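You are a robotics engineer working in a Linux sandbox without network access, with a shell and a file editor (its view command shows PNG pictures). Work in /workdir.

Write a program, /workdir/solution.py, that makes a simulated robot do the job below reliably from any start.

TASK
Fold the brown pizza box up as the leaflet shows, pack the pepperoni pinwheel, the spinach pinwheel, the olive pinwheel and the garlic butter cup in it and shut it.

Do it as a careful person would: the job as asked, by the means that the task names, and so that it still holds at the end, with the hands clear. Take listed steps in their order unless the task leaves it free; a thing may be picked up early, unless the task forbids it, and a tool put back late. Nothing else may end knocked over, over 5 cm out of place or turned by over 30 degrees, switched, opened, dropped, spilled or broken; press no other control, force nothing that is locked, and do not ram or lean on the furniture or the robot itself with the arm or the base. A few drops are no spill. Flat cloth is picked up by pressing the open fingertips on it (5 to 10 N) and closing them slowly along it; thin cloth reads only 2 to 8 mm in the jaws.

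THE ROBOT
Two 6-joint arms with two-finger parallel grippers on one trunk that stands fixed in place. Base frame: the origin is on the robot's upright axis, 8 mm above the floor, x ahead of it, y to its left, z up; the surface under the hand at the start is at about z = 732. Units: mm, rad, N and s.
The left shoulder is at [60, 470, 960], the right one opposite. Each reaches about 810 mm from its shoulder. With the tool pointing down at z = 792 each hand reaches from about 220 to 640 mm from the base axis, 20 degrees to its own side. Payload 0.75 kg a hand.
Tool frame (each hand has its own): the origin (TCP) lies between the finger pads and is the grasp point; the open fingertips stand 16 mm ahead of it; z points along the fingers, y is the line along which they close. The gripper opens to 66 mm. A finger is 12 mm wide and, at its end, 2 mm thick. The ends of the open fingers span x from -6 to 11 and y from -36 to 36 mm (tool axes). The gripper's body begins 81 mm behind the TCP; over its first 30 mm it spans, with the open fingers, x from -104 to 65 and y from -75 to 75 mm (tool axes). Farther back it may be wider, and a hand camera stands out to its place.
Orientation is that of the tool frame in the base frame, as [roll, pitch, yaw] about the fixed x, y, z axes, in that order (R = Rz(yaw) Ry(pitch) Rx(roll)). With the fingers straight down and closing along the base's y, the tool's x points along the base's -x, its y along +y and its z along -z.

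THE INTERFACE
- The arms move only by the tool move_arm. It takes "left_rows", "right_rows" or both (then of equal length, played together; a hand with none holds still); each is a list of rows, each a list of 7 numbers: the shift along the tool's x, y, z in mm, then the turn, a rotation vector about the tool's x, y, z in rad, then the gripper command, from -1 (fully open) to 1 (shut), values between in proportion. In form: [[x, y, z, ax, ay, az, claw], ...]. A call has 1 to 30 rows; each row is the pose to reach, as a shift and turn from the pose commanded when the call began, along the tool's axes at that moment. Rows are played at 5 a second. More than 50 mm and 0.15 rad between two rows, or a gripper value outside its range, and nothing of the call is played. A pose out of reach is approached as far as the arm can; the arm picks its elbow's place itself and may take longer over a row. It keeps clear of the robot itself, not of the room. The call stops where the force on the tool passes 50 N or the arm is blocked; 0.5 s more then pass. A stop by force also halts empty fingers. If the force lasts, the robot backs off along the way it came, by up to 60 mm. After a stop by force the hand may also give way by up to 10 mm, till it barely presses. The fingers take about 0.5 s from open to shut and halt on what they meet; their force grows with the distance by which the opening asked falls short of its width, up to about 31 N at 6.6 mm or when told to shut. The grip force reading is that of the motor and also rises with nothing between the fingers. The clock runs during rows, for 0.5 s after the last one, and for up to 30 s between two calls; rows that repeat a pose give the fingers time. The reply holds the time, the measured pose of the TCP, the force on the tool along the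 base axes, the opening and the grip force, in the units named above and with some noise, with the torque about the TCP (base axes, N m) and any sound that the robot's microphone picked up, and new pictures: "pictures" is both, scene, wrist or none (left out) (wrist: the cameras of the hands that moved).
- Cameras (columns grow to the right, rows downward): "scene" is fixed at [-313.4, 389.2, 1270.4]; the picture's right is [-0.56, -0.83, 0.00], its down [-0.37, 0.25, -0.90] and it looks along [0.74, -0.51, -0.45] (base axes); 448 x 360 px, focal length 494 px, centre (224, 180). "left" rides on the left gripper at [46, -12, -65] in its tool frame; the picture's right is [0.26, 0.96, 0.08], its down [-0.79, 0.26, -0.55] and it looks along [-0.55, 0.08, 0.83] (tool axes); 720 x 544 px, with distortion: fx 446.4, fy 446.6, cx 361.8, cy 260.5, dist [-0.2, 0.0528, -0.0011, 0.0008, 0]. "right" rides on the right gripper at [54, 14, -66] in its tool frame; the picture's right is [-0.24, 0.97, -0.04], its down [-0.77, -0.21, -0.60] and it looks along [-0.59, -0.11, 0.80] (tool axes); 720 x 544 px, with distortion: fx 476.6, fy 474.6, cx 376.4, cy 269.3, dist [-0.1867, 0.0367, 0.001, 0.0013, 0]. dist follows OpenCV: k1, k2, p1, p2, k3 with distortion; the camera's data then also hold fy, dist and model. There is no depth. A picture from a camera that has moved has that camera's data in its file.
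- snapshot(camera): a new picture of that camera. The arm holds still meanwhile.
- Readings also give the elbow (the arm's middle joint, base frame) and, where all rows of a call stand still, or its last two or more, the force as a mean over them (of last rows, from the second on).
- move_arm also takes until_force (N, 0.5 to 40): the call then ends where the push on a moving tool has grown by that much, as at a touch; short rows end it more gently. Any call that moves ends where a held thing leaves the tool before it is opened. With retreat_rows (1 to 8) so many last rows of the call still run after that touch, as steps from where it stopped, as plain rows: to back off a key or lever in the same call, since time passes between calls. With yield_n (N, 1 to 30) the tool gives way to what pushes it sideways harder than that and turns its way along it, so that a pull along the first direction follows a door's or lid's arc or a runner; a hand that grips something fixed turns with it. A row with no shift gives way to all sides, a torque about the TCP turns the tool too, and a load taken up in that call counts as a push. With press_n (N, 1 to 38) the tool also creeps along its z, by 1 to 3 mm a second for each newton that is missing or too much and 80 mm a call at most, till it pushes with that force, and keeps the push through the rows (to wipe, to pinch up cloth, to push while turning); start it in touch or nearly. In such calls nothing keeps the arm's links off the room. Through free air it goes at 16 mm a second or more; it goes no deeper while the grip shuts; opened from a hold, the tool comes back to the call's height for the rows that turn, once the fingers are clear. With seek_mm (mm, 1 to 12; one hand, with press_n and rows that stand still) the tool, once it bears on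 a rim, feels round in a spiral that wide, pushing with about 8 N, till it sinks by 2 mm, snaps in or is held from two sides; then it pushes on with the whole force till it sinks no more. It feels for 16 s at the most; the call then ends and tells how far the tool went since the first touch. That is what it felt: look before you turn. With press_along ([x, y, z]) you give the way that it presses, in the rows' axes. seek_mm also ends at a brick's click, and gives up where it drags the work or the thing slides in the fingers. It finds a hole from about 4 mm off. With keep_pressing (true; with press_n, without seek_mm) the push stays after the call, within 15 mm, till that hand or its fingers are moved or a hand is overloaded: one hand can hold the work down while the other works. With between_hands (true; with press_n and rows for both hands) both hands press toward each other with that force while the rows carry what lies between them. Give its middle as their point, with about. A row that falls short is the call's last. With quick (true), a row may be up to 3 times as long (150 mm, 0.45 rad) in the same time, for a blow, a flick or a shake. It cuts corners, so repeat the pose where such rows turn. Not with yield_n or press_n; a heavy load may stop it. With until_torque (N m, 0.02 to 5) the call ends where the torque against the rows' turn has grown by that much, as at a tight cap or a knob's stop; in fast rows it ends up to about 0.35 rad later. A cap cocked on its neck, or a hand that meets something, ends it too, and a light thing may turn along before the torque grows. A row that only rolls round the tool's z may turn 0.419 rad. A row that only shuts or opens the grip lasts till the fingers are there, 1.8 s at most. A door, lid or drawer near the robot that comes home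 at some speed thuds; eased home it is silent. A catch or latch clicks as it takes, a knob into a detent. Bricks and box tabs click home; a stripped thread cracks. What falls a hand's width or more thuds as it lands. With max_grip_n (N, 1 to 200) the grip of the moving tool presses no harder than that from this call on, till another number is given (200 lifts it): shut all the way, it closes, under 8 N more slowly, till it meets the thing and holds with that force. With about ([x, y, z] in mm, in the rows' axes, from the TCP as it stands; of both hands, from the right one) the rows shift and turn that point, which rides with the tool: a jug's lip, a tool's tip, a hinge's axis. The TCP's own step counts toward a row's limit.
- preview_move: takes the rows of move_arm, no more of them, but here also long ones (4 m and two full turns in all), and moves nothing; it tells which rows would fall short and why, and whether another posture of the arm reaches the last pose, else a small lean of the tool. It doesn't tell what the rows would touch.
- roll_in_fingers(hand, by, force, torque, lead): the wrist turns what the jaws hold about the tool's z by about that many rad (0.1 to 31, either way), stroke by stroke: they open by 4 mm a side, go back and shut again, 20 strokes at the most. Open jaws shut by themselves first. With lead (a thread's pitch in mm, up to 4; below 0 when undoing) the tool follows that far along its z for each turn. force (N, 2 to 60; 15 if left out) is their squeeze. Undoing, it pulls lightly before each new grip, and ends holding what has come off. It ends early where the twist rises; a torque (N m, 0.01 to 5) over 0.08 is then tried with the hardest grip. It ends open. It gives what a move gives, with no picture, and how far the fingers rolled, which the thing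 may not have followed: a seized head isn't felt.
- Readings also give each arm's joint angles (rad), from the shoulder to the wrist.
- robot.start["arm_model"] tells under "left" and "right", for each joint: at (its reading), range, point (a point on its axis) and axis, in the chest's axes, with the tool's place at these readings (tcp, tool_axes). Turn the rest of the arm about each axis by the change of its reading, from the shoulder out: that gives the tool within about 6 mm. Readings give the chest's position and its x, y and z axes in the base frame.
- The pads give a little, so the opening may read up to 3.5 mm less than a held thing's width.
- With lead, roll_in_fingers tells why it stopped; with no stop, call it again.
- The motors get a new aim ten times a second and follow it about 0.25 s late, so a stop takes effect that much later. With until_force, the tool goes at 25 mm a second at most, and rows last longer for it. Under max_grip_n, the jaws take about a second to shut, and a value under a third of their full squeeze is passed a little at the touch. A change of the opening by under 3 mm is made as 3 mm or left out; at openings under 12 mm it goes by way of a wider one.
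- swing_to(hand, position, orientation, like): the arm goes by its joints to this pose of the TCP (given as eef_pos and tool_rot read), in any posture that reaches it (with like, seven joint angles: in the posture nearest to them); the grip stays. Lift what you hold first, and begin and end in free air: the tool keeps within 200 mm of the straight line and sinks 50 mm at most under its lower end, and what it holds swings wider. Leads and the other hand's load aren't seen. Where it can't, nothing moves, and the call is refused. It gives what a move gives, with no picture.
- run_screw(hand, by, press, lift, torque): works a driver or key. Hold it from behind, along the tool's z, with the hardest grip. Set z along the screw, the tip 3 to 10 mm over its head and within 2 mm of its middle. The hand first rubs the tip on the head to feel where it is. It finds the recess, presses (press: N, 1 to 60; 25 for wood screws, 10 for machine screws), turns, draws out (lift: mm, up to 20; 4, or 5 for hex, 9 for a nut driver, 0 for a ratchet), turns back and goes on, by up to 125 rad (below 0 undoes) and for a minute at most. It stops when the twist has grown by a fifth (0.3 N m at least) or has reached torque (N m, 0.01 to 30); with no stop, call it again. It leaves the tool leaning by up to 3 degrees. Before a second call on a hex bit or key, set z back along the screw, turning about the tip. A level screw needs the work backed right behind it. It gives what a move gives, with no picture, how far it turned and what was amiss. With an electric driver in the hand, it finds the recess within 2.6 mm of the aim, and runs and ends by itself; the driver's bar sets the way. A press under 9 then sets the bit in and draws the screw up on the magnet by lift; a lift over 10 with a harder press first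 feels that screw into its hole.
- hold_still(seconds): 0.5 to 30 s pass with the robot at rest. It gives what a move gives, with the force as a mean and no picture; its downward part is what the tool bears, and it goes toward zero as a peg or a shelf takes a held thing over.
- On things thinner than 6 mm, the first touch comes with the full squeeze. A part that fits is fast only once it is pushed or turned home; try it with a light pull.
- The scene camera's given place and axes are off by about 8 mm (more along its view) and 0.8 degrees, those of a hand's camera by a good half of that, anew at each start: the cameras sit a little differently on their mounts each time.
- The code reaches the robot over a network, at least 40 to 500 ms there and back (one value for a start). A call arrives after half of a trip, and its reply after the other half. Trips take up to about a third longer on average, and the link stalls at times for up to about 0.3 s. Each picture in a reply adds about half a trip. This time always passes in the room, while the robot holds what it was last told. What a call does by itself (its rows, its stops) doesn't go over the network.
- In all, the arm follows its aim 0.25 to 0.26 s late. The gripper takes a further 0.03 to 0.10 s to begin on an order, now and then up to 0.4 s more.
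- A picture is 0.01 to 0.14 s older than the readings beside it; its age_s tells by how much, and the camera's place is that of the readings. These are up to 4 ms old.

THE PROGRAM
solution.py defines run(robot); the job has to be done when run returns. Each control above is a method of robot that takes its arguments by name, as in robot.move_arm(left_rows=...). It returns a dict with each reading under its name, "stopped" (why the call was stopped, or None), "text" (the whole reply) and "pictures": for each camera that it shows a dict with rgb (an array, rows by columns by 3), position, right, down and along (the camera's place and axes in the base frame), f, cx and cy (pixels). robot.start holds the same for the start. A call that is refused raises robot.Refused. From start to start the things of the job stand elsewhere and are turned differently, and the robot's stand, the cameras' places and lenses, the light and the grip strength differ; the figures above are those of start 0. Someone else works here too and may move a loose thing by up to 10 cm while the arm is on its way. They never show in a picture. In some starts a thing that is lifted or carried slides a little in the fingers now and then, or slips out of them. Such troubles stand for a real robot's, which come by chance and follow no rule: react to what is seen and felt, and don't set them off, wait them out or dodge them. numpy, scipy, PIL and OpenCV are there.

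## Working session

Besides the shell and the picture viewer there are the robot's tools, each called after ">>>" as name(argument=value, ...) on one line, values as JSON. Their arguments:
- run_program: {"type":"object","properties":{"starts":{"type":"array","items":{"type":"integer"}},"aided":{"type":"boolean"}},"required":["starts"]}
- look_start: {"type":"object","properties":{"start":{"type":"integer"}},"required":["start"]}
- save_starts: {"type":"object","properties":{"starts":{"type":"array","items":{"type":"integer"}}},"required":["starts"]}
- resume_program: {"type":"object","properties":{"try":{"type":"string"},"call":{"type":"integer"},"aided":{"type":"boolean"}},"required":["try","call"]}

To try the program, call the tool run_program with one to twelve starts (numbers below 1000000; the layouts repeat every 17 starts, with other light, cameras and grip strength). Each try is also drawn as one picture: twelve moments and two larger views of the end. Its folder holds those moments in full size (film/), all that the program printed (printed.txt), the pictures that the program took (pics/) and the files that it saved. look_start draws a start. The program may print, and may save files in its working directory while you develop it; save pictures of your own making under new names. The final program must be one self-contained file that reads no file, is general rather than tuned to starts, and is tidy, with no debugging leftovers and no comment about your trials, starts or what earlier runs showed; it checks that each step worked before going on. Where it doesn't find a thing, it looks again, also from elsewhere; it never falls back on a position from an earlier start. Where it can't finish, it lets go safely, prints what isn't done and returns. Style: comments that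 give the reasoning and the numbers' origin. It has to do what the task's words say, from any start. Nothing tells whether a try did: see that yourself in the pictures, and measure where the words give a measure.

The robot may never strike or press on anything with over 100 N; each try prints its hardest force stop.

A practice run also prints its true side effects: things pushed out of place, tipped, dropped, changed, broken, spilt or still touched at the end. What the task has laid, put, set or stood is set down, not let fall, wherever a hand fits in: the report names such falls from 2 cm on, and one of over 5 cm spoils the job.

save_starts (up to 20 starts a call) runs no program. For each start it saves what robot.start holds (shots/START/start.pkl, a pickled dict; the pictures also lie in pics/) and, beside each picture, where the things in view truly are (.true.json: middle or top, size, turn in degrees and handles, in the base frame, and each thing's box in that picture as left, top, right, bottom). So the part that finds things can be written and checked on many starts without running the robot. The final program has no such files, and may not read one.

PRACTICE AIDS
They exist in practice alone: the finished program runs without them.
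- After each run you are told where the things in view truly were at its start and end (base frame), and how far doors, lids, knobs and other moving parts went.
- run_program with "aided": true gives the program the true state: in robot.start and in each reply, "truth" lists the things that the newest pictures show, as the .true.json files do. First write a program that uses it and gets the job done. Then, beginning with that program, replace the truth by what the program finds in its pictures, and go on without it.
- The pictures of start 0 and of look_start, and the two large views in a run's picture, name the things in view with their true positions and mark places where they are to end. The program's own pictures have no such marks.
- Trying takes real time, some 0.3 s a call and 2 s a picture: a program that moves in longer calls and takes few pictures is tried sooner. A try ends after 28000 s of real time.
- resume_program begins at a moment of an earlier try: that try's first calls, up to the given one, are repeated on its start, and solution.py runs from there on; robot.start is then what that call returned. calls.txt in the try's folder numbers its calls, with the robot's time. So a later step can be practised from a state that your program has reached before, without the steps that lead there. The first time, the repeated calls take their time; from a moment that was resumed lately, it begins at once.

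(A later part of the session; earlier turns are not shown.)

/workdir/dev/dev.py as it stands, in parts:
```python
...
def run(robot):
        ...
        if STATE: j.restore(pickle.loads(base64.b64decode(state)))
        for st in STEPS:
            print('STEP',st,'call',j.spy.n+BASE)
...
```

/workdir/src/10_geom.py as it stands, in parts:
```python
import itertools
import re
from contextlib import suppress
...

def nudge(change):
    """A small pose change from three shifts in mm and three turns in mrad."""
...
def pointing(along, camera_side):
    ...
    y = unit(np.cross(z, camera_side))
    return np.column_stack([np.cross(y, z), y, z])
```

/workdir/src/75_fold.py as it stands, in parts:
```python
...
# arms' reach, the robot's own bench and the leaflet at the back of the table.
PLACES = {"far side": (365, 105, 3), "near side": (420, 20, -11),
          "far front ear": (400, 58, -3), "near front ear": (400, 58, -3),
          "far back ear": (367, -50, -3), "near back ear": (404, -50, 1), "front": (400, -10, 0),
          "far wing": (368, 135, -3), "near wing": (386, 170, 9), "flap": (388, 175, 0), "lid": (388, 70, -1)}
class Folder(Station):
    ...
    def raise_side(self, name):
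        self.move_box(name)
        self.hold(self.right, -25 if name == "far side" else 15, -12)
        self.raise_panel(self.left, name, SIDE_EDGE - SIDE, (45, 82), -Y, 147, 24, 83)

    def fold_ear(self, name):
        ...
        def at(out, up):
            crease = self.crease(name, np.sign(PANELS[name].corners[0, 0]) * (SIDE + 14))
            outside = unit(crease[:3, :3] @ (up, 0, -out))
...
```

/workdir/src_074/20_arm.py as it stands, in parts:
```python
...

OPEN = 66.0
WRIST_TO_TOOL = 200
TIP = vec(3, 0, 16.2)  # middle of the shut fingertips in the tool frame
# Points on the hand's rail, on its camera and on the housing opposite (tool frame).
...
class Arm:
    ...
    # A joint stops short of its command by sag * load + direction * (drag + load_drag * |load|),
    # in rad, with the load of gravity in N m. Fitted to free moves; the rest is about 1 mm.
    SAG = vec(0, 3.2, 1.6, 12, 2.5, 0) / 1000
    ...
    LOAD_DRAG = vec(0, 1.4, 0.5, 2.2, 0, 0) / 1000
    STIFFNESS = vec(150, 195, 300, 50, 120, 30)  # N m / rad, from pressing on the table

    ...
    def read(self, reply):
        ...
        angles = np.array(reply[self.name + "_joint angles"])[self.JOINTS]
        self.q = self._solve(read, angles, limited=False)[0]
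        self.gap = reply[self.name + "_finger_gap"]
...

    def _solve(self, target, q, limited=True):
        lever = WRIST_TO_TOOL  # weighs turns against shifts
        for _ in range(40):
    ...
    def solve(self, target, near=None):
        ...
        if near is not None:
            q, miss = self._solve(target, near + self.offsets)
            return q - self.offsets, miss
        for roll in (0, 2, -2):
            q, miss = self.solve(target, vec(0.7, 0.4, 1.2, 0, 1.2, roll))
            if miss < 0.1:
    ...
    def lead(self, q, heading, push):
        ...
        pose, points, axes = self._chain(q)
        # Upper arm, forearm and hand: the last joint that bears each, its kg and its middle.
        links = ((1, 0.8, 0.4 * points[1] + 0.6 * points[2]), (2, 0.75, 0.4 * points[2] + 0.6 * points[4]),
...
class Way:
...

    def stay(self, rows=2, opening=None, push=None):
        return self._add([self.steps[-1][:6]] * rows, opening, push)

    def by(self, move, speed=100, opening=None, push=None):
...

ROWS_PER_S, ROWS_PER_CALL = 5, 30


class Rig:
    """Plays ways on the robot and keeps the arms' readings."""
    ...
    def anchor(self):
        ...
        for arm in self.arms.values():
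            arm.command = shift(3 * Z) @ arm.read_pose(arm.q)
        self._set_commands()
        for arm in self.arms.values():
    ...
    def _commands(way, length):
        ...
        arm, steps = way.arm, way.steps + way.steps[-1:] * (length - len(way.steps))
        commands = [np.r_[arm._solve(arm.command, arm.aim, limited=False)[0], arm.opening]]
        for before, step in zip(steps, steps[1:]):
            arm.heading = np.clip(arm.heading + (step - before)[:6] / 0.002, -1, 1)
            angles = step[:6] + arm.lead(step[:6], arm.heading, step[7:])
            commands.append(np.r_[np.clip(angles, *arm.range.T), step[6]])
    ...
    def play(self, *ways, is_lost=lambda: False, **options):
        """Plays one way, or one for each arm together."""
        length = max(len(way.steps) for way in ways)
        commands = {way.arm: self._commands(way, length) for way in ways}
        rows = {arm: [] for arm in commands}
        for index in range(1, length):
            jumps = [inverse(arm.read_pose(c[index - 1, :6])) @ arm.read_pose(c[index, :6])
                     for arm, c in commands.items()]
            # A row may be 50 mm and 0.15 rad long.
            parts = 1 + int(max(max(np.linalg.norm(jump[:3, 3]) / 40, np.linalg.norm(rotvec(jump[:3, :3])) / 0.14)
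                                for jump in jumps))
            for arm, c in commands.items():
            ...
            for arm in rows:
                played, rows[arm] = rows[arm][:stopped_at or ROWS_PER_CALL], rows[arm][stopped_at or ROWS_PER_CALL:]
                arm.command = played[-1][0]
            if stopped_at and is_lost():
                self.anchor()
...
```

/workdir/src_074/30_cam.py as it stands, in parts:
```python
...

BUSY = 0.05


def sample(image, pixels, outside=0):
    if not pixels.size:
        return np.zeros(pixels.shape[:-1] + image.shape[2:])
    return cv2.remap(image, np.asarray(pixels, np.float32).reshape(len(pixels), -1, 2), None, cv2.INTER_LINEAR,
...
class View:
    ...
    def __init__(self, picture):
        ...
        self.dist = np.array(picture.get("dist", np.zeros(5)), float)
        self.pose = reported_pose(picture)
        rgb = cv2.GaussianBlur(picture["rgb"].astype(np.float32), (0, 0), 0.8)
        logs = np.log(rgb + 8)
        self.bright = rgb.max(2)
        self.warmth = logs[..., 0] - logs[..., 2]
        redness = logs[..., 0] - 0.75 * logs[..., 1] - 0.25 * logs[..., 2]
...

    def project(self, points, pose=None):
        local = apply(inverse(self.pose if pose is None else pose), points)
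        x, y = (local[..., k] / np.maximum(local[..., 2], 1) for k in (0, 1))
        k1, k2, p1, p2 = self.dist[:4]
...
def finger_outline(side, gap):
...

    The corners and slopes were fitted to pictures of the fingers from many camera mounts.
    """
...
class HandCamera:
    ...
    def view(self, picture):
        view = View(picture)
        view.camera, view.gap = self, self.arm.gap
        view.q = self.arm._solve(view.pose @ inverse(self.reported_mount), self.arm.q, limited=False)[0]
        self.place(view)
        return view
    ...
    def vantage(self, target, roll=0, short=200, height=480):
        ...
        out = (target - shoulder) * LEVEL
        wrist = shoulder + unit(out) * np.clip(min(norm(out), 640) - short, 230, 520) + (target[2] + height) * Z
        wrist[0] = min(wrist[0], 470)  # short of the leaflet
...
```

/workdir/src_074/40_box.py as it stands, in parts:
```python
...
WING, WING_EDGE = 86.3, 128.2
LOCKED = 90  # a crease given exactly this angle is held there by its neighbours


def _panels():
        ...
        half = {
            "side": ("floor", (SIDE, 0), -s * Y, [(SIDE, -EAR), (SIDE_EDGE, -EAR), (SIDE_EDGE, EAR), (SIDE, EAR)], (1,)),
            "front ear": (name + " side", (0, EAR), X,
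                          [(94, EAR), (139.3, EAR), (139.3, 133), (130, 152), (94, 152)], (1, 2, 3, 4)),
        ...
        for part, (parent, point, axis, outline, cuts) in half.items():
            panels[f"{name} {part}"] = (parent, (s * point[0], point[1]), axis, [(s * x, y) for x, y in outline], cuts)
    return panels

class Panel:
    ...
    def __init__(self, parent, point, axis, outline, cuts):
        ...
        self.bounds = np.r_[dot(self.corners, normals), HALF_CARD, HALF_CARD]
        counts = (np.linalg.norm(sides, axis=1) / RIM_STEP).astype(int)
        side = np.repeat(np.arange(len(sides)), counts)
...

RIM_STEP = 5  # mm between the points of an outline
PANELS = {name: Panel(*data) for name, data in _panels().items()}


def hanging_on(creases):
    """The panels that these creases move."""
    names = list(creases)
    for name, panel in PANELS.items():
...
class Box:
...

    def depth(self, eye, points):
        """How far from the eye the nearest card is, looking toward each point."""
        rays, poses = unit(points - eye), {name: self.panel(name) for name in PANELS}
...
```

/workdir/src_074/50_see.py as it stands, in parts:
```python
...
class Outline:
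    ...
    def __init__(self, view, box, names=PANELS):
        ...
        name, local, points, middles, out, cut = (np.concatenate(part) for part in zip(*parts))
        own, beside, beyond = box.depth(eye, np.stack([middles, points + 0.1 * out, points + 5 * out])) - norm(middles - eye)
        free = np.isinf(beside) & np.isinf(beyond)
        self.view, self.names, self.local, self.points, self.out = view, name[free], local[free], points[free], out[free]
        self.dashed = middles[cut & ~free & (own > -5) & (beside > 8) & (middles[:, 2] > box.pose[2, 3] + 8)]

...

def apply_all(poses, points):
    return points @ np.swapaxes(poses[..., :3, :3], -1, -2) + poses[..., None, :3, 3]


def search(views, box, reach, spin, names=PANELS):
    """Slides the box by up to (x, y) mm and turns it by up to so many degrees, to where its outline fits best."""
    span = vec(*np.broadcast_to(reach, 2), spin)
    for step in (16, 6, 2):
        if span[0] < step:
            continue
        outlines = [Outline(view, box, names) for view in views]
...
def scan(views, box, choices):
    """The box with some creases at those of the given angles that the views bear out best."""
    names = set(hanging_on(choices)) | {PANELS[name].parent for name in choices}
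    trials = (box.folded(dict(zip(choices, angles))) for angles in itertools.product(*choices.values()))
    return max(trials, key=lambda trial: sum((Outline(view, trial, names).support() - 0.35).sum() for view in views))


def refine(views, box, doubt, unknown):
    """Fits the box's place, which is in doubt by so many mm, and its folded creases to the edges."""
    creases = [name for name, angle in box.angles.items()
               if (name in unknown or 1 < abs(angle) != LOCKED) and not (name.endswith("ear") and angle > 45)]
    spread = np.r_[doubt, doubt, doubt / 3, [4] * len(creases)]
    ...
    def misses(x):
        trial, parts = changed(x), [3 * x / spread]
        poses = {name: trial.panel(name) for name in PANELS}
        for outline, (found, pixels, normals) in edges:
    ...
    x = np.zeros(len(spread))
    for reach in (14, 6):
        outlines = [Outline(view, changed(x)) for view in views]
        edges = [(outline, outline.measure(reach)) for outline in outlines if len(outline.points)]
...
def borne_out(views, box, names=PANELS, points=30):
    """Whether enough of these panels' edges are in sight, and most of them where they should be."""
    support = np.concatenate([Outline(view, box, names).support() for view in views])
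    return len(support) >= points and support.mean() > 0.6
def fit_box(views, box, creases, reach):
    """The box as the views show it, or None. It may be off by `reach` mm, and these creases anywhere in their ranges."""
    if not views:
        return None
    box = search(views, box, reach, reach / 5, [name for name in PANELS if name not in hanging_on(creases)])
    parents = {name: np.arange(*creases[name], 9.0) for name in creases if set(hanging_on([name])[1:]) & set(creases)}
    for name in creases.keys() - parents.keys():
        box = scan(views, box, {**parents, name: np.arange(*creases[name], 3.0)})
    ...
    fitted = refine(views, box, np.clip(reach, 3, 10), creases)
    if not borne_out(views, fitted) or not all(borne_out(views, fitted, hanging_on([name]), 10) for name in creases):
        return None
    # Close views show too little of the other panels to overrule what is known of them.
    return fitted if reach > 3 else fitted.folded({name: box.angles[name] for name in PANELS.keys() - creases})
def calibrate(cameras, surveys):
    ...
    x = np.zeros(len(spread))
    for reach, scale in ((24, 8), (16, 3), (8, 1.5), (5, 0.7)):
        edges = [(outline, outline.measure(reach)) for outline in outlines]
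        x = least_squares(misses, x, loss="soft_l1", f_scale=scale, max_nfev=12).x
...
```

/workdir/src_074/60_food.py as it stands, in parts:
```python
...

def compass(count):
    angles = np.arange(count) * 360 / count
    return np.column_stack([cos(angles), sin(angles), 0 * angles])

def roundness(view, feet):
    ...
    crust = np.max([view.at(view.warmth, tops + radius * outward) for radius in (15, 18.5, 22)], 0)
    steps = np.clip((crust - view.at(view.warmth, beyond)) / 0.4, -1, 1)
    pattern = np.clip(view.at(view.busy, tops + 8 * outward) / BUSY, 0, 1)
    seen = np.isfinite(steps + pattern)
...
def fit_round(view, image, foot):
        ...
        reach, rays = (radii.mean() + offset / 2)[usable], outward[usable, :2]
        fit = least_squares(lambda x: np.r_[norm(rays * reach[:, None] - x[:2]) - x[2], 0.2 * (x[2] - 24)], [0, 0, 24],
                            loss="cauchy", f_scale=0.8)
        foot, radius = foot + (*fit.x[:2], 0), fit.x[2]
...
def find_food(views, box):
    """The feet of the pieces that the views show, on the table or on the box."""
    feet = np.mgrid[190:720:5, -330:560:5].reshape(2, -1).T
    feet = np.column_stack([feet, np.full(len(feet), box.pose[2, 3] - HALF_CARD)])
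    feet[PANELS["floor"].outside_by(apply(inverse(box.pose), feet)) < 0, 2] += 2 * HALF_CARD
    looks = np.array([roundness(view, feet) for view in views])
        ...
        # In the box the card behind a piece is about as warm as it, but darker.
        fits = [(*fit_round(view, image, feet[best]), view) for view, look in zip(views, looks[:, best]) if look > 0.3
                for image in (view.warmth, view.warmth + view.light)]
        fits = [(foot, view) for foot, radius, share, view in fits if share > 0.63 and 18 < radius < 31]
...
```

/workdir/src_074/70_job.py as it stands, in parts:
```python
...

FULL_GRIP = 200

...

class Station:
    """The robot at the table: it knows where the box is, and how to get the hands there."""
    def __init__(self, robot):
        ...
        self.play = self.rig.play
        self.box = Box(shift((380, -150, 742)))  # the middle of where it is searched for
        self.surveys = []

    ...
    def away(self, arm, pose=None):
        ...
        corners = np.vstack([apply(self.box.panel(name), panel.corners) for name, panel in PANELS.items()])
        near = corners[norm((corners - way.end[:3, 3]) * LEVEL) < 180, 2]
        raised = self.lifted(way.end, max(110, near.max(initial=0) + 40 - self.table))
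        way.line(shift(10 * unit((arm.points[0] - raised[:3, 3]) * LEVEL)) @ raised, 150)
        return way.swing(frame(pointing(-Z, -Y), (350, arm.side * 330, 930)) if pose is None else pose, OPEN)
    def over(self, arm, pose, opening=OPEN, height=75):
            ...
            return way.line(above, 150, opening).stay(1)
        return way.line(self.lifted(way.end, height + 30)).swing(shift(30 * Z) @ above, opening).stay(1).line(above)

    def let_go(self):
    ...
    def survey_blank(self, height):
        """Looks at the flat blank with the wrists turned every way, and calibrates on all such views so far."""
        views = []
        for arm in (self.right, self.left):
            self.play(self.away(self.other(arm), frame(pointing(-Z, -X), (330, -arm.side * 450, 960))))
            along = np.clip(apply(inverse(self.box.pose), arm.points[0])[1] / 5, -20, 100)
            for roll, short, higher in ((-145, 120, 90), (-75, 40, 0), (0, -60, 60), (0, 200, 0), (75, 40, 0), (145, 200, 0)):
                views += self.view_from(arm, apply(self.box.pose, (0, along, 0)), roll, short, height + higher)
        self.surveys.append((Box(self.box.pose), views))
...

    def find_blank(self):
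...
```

```bash
cd /workdir && cat > /tmp/t1.py <<'EOF'
import sys
src=open('/workdir/mock').read(); exec(src[:src.index('for st in STEPS:')])
import io,contextlib
os.environ['CMD']='99'
for name in ('far back ear','near back ear'):
  for hx,hy,lean in ((0,33,32),(15,33,32),(25,25,32),(15,25,32),(25,20,32),(20,28,28),(25,32,24)):
    x,y,yaw=PLACES[name]
    j.box=Box(frame(turn(Z,yaw),(x,y,740))).folded({'far side':78,'near side':78,'far front ear':88,'near front ear':88})
    for a in j.arms: a.q=a.aim=a.solve(frame(pointing(-Z,-Y),(350,a.side*330,930)))[0]; a.push=0*Z; a.cq=a.q
    o=io.StringIO()
    with contextlib.redirect_stdout(o):
        j.hold(j.left,hx*(-1 if 'far' in name else 1),hy,lean=lean,force=12); hp=j.left.pose(); j.fold_ear(name)
    F=apply(hp,cloud(66)[1]); pen=[]
    for nm in ('far front ear','near front ear','far side','near side'):
        l=apply(inverse(j.box.panel(nm)),F); ins=PANELS[nm].outside_by(l)<0; pen.append(round(l[ins,2].min(initial=99)-1.5,1))
    print(name,hx,hy,lean,'cmd',min(map(float,re.findall(r"'cmd': ([\d.]+)",o.getvalue()))),'clear',*pen,flush=True)
EOF
python3 /tmp/t1.py
```

```text
far back ear 0 33 32 cmd 20.26 clear -7.2 -7.2 39.6 39.6
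far back ear 15 33 32 cmd 23.14 clear -4.1 -7.7 54.2 24.9
far back ear 25 25 32 cmd 24.5 clear 97.5 -2.0 64.0 15.1
far back ear 15 25 32 cmd 16.6 clear 1.3 0.3 54.2 24.9
far back ear 25 20 32 cmd 22.29 clear 97.5 3.0 64.0 15.1
far back ear 20 28 28 cmd 18.42 clear 97.5 2.8 59.9 20.8
far back ear 25 32 24 cmd 22.33 clear 97.5 2.7 65.6 16.6
near back ear 0 33 32 cmd 17.36 clear -7.2 -7.2 39.6 39.6
near back ear 15 33 32 cmd 20.81 clear -7.7 -4.1 24.9 54.2
near back ear 25 25 32 cmd 22.27 clear -2.0 97.5 15.1 64.0
near back ear 15 25 32 cmd 14.85 clear 0.3 1.3 24.9 54.2
near back ear 25 20 32 cmd 19.44 clear 3.0 97.5 15.1 64.0
near back ear 20 28 28 cmd 16.49 clear 2.8 97.5 20.8 59.9
near back ear 25 32 24 cmd 19.61 clear 2.7 97.5 16.7 65.5
```

```bash
cd /workdir && python3 - <<'EOF'
exec(open('/workdir/dev/ed.py').read())
sub('75','''        self.move_box(name)
        if not self.other(arm).push.any():
            self.hold(self.other(arm), 0, -33 * arm.side, force=12)
''','''        side = 1 if "far" in name else -1
        self.move_box(name)
        self.hold(self.other(arm), -27 * side, -21 * arm.side, force=12)
''')
sub('75','np.sign(PANELS[name].corners[0, 0]) * (SIDE + 14)','side * (SIDE + 14)')
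EOF
./mk centre-roll && time CMD=25 ./mock | tr '\n' '@' | sed 's/.*\(ffe @\)/\1/' | tr '@' '\n' | cut -c1-160 | uniq | head -50
```

```text
ffe 
   bend:1185 fold_ear:1238 {'hands': 21.52, 'cmd': 19.08} l:fFE 
   bend:1189 fold_ear:1238 {'hands': 21.52, 'cmd': 19.08} 
   bend:1193 fold_ear:1238 {'hands': 21.52, 'cmd': 19.08} nfe 
   bend:1185 fold_ear:1238 {'hands': 21.52, 'cmd': 16.41} l:nFE 
   bend:1189 fold_ear:1238 {'hands': 21.52, 'cmd': 16.41} 
   bend:1193 fold_ear:1238 {'hands': 21.52, 'cmd': 16.41} fbe 
   bend:1185 fold_ear:1238 {'hands': 23.28, 'cmd': 22.7} l:nFE r:fBE 
   bend:1189 fold_ear:1238 {'hands': 23.28, 'cmd': 24.51} l:nFE 
   bend:1193 fold_ear:1238 {'hands': 23.28, 'cmd': 24.51} l:nFE nbe 
   bend:1185 fold_ear:1238 {'hands': 25.08, 'cmd': 22.51} l:fFE r:nBE 
   bend:1189 fold_ear:1238 {'hands': 25.08, 'cmd': 23.9} l:fFE 
   bend:1193 fold_ear:1238 {'hands': 25.08, 'cmd': 23.9} l:fFE front 
   raise_front:1264 <module>:67 {'box': 7.19} l:far tab l:front l:inner l:top r:fBE r:nBE roll 
   bend:1185 right_sides:1274 {'hands': 17.83} l:fFE l:fS r:fBE r:nBE 
   bend:1189 right_sides:1274 {'hands': 17.83} r:fBE r:nBE 
   bend:1193 right_sides:1274 {'hands': 17.83, 'cmd': 22.96} l:fS r:fBE r:nBE 
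   bend:1185 right_sides:1274 {'hands': 17.83, 'cmd': 19.42} l:nFE l:nS r:fBE r:nBE 
   bend:1189 right_sides:1274 {'hands': 17.83, 'cmd': 19.85} r:fBE r:nBE 
   bend:1193 right_sides:1274 {'hands': 17.83, 'cmd': 19.85} l:nS r:fBE r:nBE 
   roll_over:1305 finish_front:1344 {'hands': 26.44, 'cmd': 22.06} l:inner l:top r:fBE r:nBE 
   roll_over:1306 finish_front:1344 {'box': 0.91} l:fFE l:far tab l:front l:inner l:top 
   roll_over:1307 finish_front:1344 {'box': 0.05} l:fFE l:far tab l:front l:inner seconds 828.4
real	0m34.137s
user	0m34.206s
sys	0m0.103s
```

```bash
cd /workdir && python3 - <<'EOF'
exec(open('/workdir/dev/ed.py').read())
# ---------------- 10
sub('10','import itertools\n','''"""Folds the pizza box, packs the three pinwheels and the cup in it and shuts it.

The order is the leaflet's: sides, ears, front wall, inner wall with its tabs, back wall, wings and flap, lid.
One hand presses the box on the table while the other folds. Neither reaches all round the blank, so both slide
it to a good place before each fold; the food is first put aside to make room for that.

Three things shape the program:
- The joints are soft and their readings are off by degrees. So arms and cameras are first calibrated on the flat
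  blank, and every move is planned in joint angles, with a lead for sag, friction and the force that is wanted.
- The box is followed as a model of hinged panels, fitted to the edges in the hands' pictures. That finds it again
  when it has moved, and tells after each fold whether it holds.
- Card springs back, so each crease is bent well past its angle and kept there for some seconds.

Lengths are in mm, speeds in mm/s and forces in N. Joint angles are in rad, other angles in degrees.
"""
import itertools
''')
sub('10','''def nudge(change):''','''def apply_all(poses, points):
    """Like `apply`, for a stack of poses."""
    return points @ np.swapaxes(poses[..., :3, :3], -1, -2) + poses[..., None, :3, 3]


def nudge(change):''')
sub('50','''def apply_all(poses, points):
    return points @ np.swapaxes(poses[..., :3, :3], -1, -2) + poses[..., None, :3, 3]


''','')
sub('10','''    return np.column_stack([np.cross(y, z), y, z])

''','''    return np.column_stack([np.cross(y, z), y, z])


def leaning(toward, degrees, camera_side):
    """Tool axes with the fingers down and the hand's body leaning toward a level direction."""
    return pointing(-sin(degrees) * unit(toward) - cos(degrees) * Z, camera_side)

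''')
between('70','FULL_GRIP = 200','class Station:','')
# ---------------- 20
between('20','OPEN = 66.0','TIP = vec','''OPEN = 66.0  # the gripper's widest opening
FULL_GRIP = 200  # the max_grip_n that lifts the limit
ROWS_PER_S, ROWS_PER_CALL = 5, 30
WRIST_TO_TOOL = 200  # rounded, from the arm's model
''')
sub('20','''ROWS_PER_S, ROWS_PER_CALL = 5, 30


class Rig''','class Rig')
sub('20','''    # in rad, with the load of gravity in N m. Fitted to free moves; the rest is about 1 mm.''',
'''    # in rad, with the load of gravity in N m. These are fitted to command less reading in free air.''')
sub('20','# N m / rad, from pressing on the table','# N m / rad, fitted to the force against a table')
sub('20','''    def _solve(self, target, q, limited=True):
''','''    def angles_for(self, target, q, limited=False):
        """Damped least squares from q: the angles that give this `read_pose`, and by how many mm they miss it."""
''')
sub('20','self._solve(read, angles, limited=False)','self.angles_for(read, angles)')
sub('20','self._solve(target, near + self.offsets)','self.angles_for(target, near + self.offsets, limited=True)')
sub('20','arm._solve(arm.command, arm.aim, limited=False)','arm.angles_for(arm.command, arm.aim)')
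sub('30','self.arm._solve(view.pose @ inverse(self.reported_mount), self.arm.q, limited=False)','self.arm.angles_for(view.pose @ inverse(self.reported_mount), self.arm.q)')
sub('20','''        for roll in (0, 2, -2):
''','''        for roll in (0, 2, -2):  # elbow up and wrist bent down; the roll may lie either way round
''')
sub('20','''        # Upper arm, forearm and hand: the last joint that bears each, its kg and its middle.''','''        # Upper arm, forearm and hand: the last joint that bears each, and estimates of its kg and its middle.''')
sub('20','''    def stay(self, rows=2, opening=None, push=None):
''','''    def stay(self, rows=2, opening=None, push=None):
        """Keeps the pose, while opening and force change evenly to those given."""
''')
sub('20','''            arm.command = shift(3 * Z) @ arm.read_pose(arm.q)
''','''            arm.command = shift(3 * Z) @ arm.read_pose(arm.q)  # a little higher, as the arm will sag
''')
sub('20','''            arm.heading = np.clip(arm.heading + (step - before)[:6] / 0.002, -1, 1)
''','''            # Spreading a reversal over 4 mrad keeps the command from jumping when a joint hardly moves.
            arm.heading = np.clip(arm.heading + (step - before)[:6] / 0.002, -1, 1)
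''')
sub('20','''        """Plays one way, or one for each arm together."""
''','''        """Plays one way, or one for each arm together.

        The robot also takes card that a finger slides off for a held thing that is gone, so after such
        a stop the rest is played, unless `is_lost` agrees.
        """
''')
sub('20','''            parts = 1 + int(max(max(np.linalg.norm(jump[:3, 3]) / 40, np.linalg.norm(rotvec(jump[:3, :3])) / 0.14)
                                for jump in jumps))''','''            parts = 1 + int(max(max(norm(jump[:3, 3]) / 40, norm(rotvec(jump[:3, :3])) / 0.14) for jump in jumps))''')
sub('20','np.linalg.norm','norm',0)
sub('20','''                played, rows[arm] = rows[arm][:stopped_at or ROWS_PER_CALL], rows[arm][stopped_at or ROWS_PER_CALL:]
                arm.command = played[-1][0]
''','''                played = rows[arm][:stopped_at or ROWS_PER_CALL]
                arm.command, rows[arm] = played[-1][0], rows[arm][len(played):]
''')
# ---------------- 30
sub('30','BUSY = 0.05\n','BUSY = 0.05  # the change of log brightness per pixel on a pattern; plain card and table have far less\n')
sub('30','''def sample(image, pixels, outside=0):
''','''def sample(image, pixels, outside=0):
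    """An image's values at (column, row) positions of any shape."""
''')
sub('30','''        self.warmth = logs''','''        # Ratios of colours tell brown card from the table in any light and shade. Warmth does so on a grey
        # table and redness on a yellowish one; as tints both are scaled to step by about 1 at the card's edge.
        self.warmth = logs''')
sub('30','''    def project(self, points, pose=None):
''','''    def project(self, points, pose=None):
        """The pixels of points, by OpenCV's lens model."""
''')
sub('30','''    The corners and slopes were fitted to pictures of the fingers from many camera mounts.''','''    The corners and slopes are measured in pictures of the fingers.''')
sub('30','''        view.camera, view.gap = self, self.arm.gap
''','''        view.camera, view.gap = self, self.arm.gap
        # The joint angles are kept, so that a later calibration can place the view anew.
''')
sub('30','''        self.pose = reported_pose(picture)
''','''        self.pose = reported_pose(picture)
        self.camera = self.q = self.gap = None  # for a hand's picture: its camera, joint angles and opening
''')
sub('30','''        wrist = shoulder + unit''','''        # At such heights the arm can hold its wrist from 230 to 520 mm out from the shoulder.
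        wrist = shoulder + unit''')
sub('30','''        for _ in range(6):
''','''        for _ in range(6):  # the camera's place depends on how the tool is turned, and the other way round
''')
# ---------------- 40
sub('40','''LOCKED = 90  # a crease given exactly this angle is held there by its neighbours
''','''LOCKED = 90  # a crease given exactly this angle is held there by its neighbours
RIM_STEP = 5  # between the points of an outline
''')
sub('40','''RIM_STEP = 5  # mm between the points of an outline
''','')
sub('40','''            "side": ("floor", (SIDE, 0), -s * Y, [(SIDE''','''            "side": ("floor", (SIDE, 0), -s * Y,
                     [(SIDE''')
sub('40','''            panels[f"{name} {part}"] = (parent, (s * point[0], point[1]), axis, [(s * x, y) for x, y in outline], cuts)
''','''            mirrored = [(s * x, y) for x, y in outline]
            panels[f"{name} {part}"] = (parent, (s * point[0], point[1]), axis, mirrored, cuts)
''')
sub('40','np.linalg.norm(sides, axis=1)','norm(sides)')
sub('40','''

def hanging_on(creases):''','''

def hanging_on(creases):''')
sub('40','''    def depth(self, eye, points):
''','''    def off_floor(self, points):
        """How far points lie beside the box's floor, as seen from above; below 0 on it."""
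        return PANELS["floor"].outside_by(apply(inverse(self.pose), points))

    def depth(self, eye, points):
''')
sub('60','PANELS["floor"].outside_by(apply(inverse(box.pose), feet))','box.off_floor(feet)')
sub('80','PANELS["floor"].outside_by(apply(inverse(self.box.pose), pose[:3, 3]))','self.box.off_floor(pose[:3, 3])')
sub('80','PANELS["floor"].outside_by(apply(inverse(self.box.pose), foot))','self.box.off_floor(foot)')
# ---------------- 50
sub('50','''        own, beside, beyond = box.depth(eye, np.stack([middles, points + 0.1 * out, points + 5 * out])) - norm(middles - eye)
        free = np.isinf(beside) & np.isinf(beyond)
        self.view, self.names, self.local, self.points, self.out = view, name[free], local[free], points[free], out[free]
''','''        # How far behind each point the nearest card is: on the edge, just outside it, and 5 mm outside it.
        depths = box.depth(eye, np.stack([middles, points + 0.1 * out, points + 5 * out]))
        own, beside, beyond = depths - norm(middles - eye)
        free = np.isinf(beside) & np.isinf(beyond)
        self.view = view
        self.names, self.local, self.points, self.out = name[free], local[free], points[free], out[free]
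''')
sub('50','''    """Slides the box by up to (x, y) mm and turns it by up to so many degrees, to where its outline fits best."""
''','''    """Slides the box by up to (x, y) mm and turns it by up to so many degrees, to where its outline fits best.

    The grid goes from coarse to fine. A point with under 0.3 of a full step counts against a place.
    """
''')
sub('50','''    """The box with some creases at those of the given angles that the views bear out best."""
''','''    """The box with some creases at those of the given angles that the views bear out best.

    Weak edges count against an angle, or the one that brings the most edges in sight would win.
    """
''')
sub('50','''    trials = (box.folded(dict(zip(choices, angles))) for angles in itertools.product(*choices.values()))
    return max(trials, key=lambda trial: sum((Outline(view, trial, names).support() - 0.35).sum() for view in views))''',
'''    boxes = (box.folded(dict(zip(choices, angles))) for angles in itertools.product(*choices.values()))
    return max(boxes, key=lambda each: sum((Outline(view, each, names).support() - 0.35).sum() for view in views))''')
sub('50','trial, parts = changed(x), [3 * x / spread]','moved, parts = changed(x), [3 * x / spread]')
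sub('50','trial.panel(name)','moved.panel(name)')
sub('50','''    creases = [name for name, angle in box.angles.items()
''','''    # A folded ear stands before more card, so only `scan` can tell its angle.
    creases = [name for name, angle in box.angles.items()
''')
sub('50','''    for reach in (14, 6):
''','''    for reach in (14, 6):  # in pixels: first wide, then close round the first fit
''')
sub('50','''    """The box as the views show it, or None. It may be off by `reach` mm, and these creases anywhere in their ranges."""
''','''    """The box as the views show it, or None.

    It may be off by `reach` mm, and these creases may be anywhere in their ranges.
    """
''')
sub('50','''    parents = {name: np.arange(*creases[name], 9.0) for name in creases if set(hanging_on([name])[1:]) & set(creases)}
''','''    # Where one unknown crease hangs on another, both have to be scanned together.
    parents = {name: np.arange(*creases[name], 9.0) for name in creases
               if creases.keys() & hanging_on([name])[1:]}
''')
sub('50','''    support = np.concatenate([Outline(view, box, names).support() for view in views])''','''    support = np.concatenate([[], *(Outline(view, box, names).support() for view in views)])''')
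sub('50','''    if not borne_out(views, fitted) or not all(borne_out(views, fitted, hanging_on([name]), 10) for name in creases):
        return None
''','''    folds_seen = all(borne_out(views, fitted, hanging_on([name]), 10) for name in creases)
    if not (folds_seen and borne_out(views, fitted)):
        return None
''')
sub('50','''    for reach, scale in ((24, 8), (16, 3), (8, 1.5), (5, 0.7)):
''','''    for reach, scale in ((24, 8), (16, 3), (8, 1.5), (5, 0.7)):  # in pixels, narrowing as the fit gets better
''')
# ---------------- 60
sub('60','''def compass(count):
''','''def compass(count):
    """So many level directions, evenly all round."""
''')
sub('60','''    steps = np.clip((crust - view.at(view.warmth, beyond)) / 0.4, -1, 1)
''','''    steps = np.clip((crust - view.at(view.warmth, beyond)) / 0.4, -1, 1)  # crust is that much warmer than table
''')
sub('60','''        fit = least_squares(lambda x: np.r_[norm(rays * reach[:, None] - x[:2]) - x[2], 0.2 * (x[2] - 24)], [0, 0, 24],
                            loss="cauchy", f_scale=0.8)''','''        # Half a circle leaves the radius loose, so it is drawn weakly toward the usual one.
        fit = least_squares(lambda x: np.r_[norm(rays * reach[:, None] - x[:2]) - x[2], 0.2 * (x[2] - 24)],
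                            [0, 0, 24], loss="cauchy", f_scale=0.8)''')
sub('60','''    feet = np.mgrid[190:720:5, -330:560:5].reshape(2, -1).T
''','''    feet = np.mgrid[190:720:5, -330:560:5].reshape(2, -1).T  # the table's depth, from one shoulder past the other
''')
sub('60','''        fits = [(*fit_round(view, image, feet[best]), view) for view, look in zip(views, looks[:, best]) if look > 0.3
                for image in (view.warmth, view.warmth + view.light)]''','''        fits = [(*fit_round(view, image, feet[best]), view) for view, look in zip(views, looks[:, best])
                if look > 0.3 for image in (view.warmth, view.warmth + view.light)]''')
sub('60',"  # the table's depth, from one shoulder past the other","  # the table before the robot and to its left")
# ---------------- 70
sub('70','''        self.box = Box(shift((380, -150, 742)))  # the middle of where it is searched for
''','''        self.box = Box(shift((380, -150, 742)))  # the middle of the area in which it is searched for
''')
sub('70','''        near = corners[norm((corners - way.end[:3, 3]) * LEVEL) < 180, 2]
''','''        near = corners[norm((corners - way.end[:3, 3]) * LEVEL) < 180, 2]  # the open lid may stand in the way
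''')
sub('70','''        way.line(shift(10 * unit(''','''        # It rises a little toward the shoulder, so that an arm at full stretch can do it too.
        way.line(shift(10 * unit(''')
sub('70','''        return way.line(self.lifted(way.end, height + 30)).swing(shift(30 * Z) @ above, opening).stay(1).line(above)
''','''        way.line(self.lifted(way.end, height + 30))  # a long swing by the joints dips in its middle
        return way.swing(shift(30 * Z) @ above, opening).stay(1).line(above)
''')
sub('70','''            along = np.clip(apply(inverse(self.box.pose), arm.points[0])[1] / 5, -20, 100)
            for roll, short, higher in ((-145, 120, 90), (-75, 40, 0), (0, -60, 60), (0, 200, 0), (75, 40, 0), (145, 200, 0)):
''','''            along = np.clip(apply(inverse(self.box.pose), arm.points[0])[1] / 5, -20, 100)  # toward its own end
            for roll, short, higher in ((-145, 120, 90), (-75, 40, 0), (0, -60, 60),
                                        (0, 200, 0), (75, 40, 0), (145, 200, 0)):
''')
sub('70','''        """Looks at the flat blank with the wrists turned every way, and calibrates on all such views so far."""
''','''        """Looks at the flat blank with the wrists turned every way, and calibrates on all such views so far.

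        Tells whether both hands then see it where it should be.
        """
''')
sub('70','''    def find_blank(self):
''','''    def find_blank(self):
        """Finds the blank roughly in the first pictures; if closer views disagree, searches those instead."""
''')
sub('70','''    def look_from_above(self, creases=None, views=()):
''','''    def look_from_above(self, creases=None, views=()):
        """Finds the box anew with the free hands, from up to three sides.

        Unless a hand holds it, someone may have moved it by 100 mm.
        """
''')
EOF
sed -n 1,22p src/70_job.py; awk 'length>118{print FILENAME": "FNR": "length}' src/*.py
```

```text
# --------------------------------------------------------------------------- looking and moving about

class Station:
    """The robot at the table: it knows where the box is, and how to get the hands there."""

    def __init__(self, robot):
        self.rig = Rig(robot)
        self.left, self.right = self.arms = [self.rig.arms[name] for name in HANDS]
        self.cameras = {arm: HandCamera(self.rig, arm) for arm in self.arms}
        self.play = self.rig.play
        self.box = Box(shift((380, -150, 742)))  # the middle of the area in which it is searched for
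        self.surveys = []

    @property
    def table(self):
        return self.box.pose[2, 3] - HALF_CARD

    def other(self, arm):
        return self.left if arm is self.right else self.right

    def lifted(self, pose, height):
        """The pose, raised if need be till the fingertips are so high over the table."""
src/75_fold.py: 21: 122
src/75_fold.py: 292: 123
src/75_fold.py: 342: 121
src/75_fold.py: 414: 121
src/75_fold.py: 434: 120
src/80_pack.py: 169: 122
```

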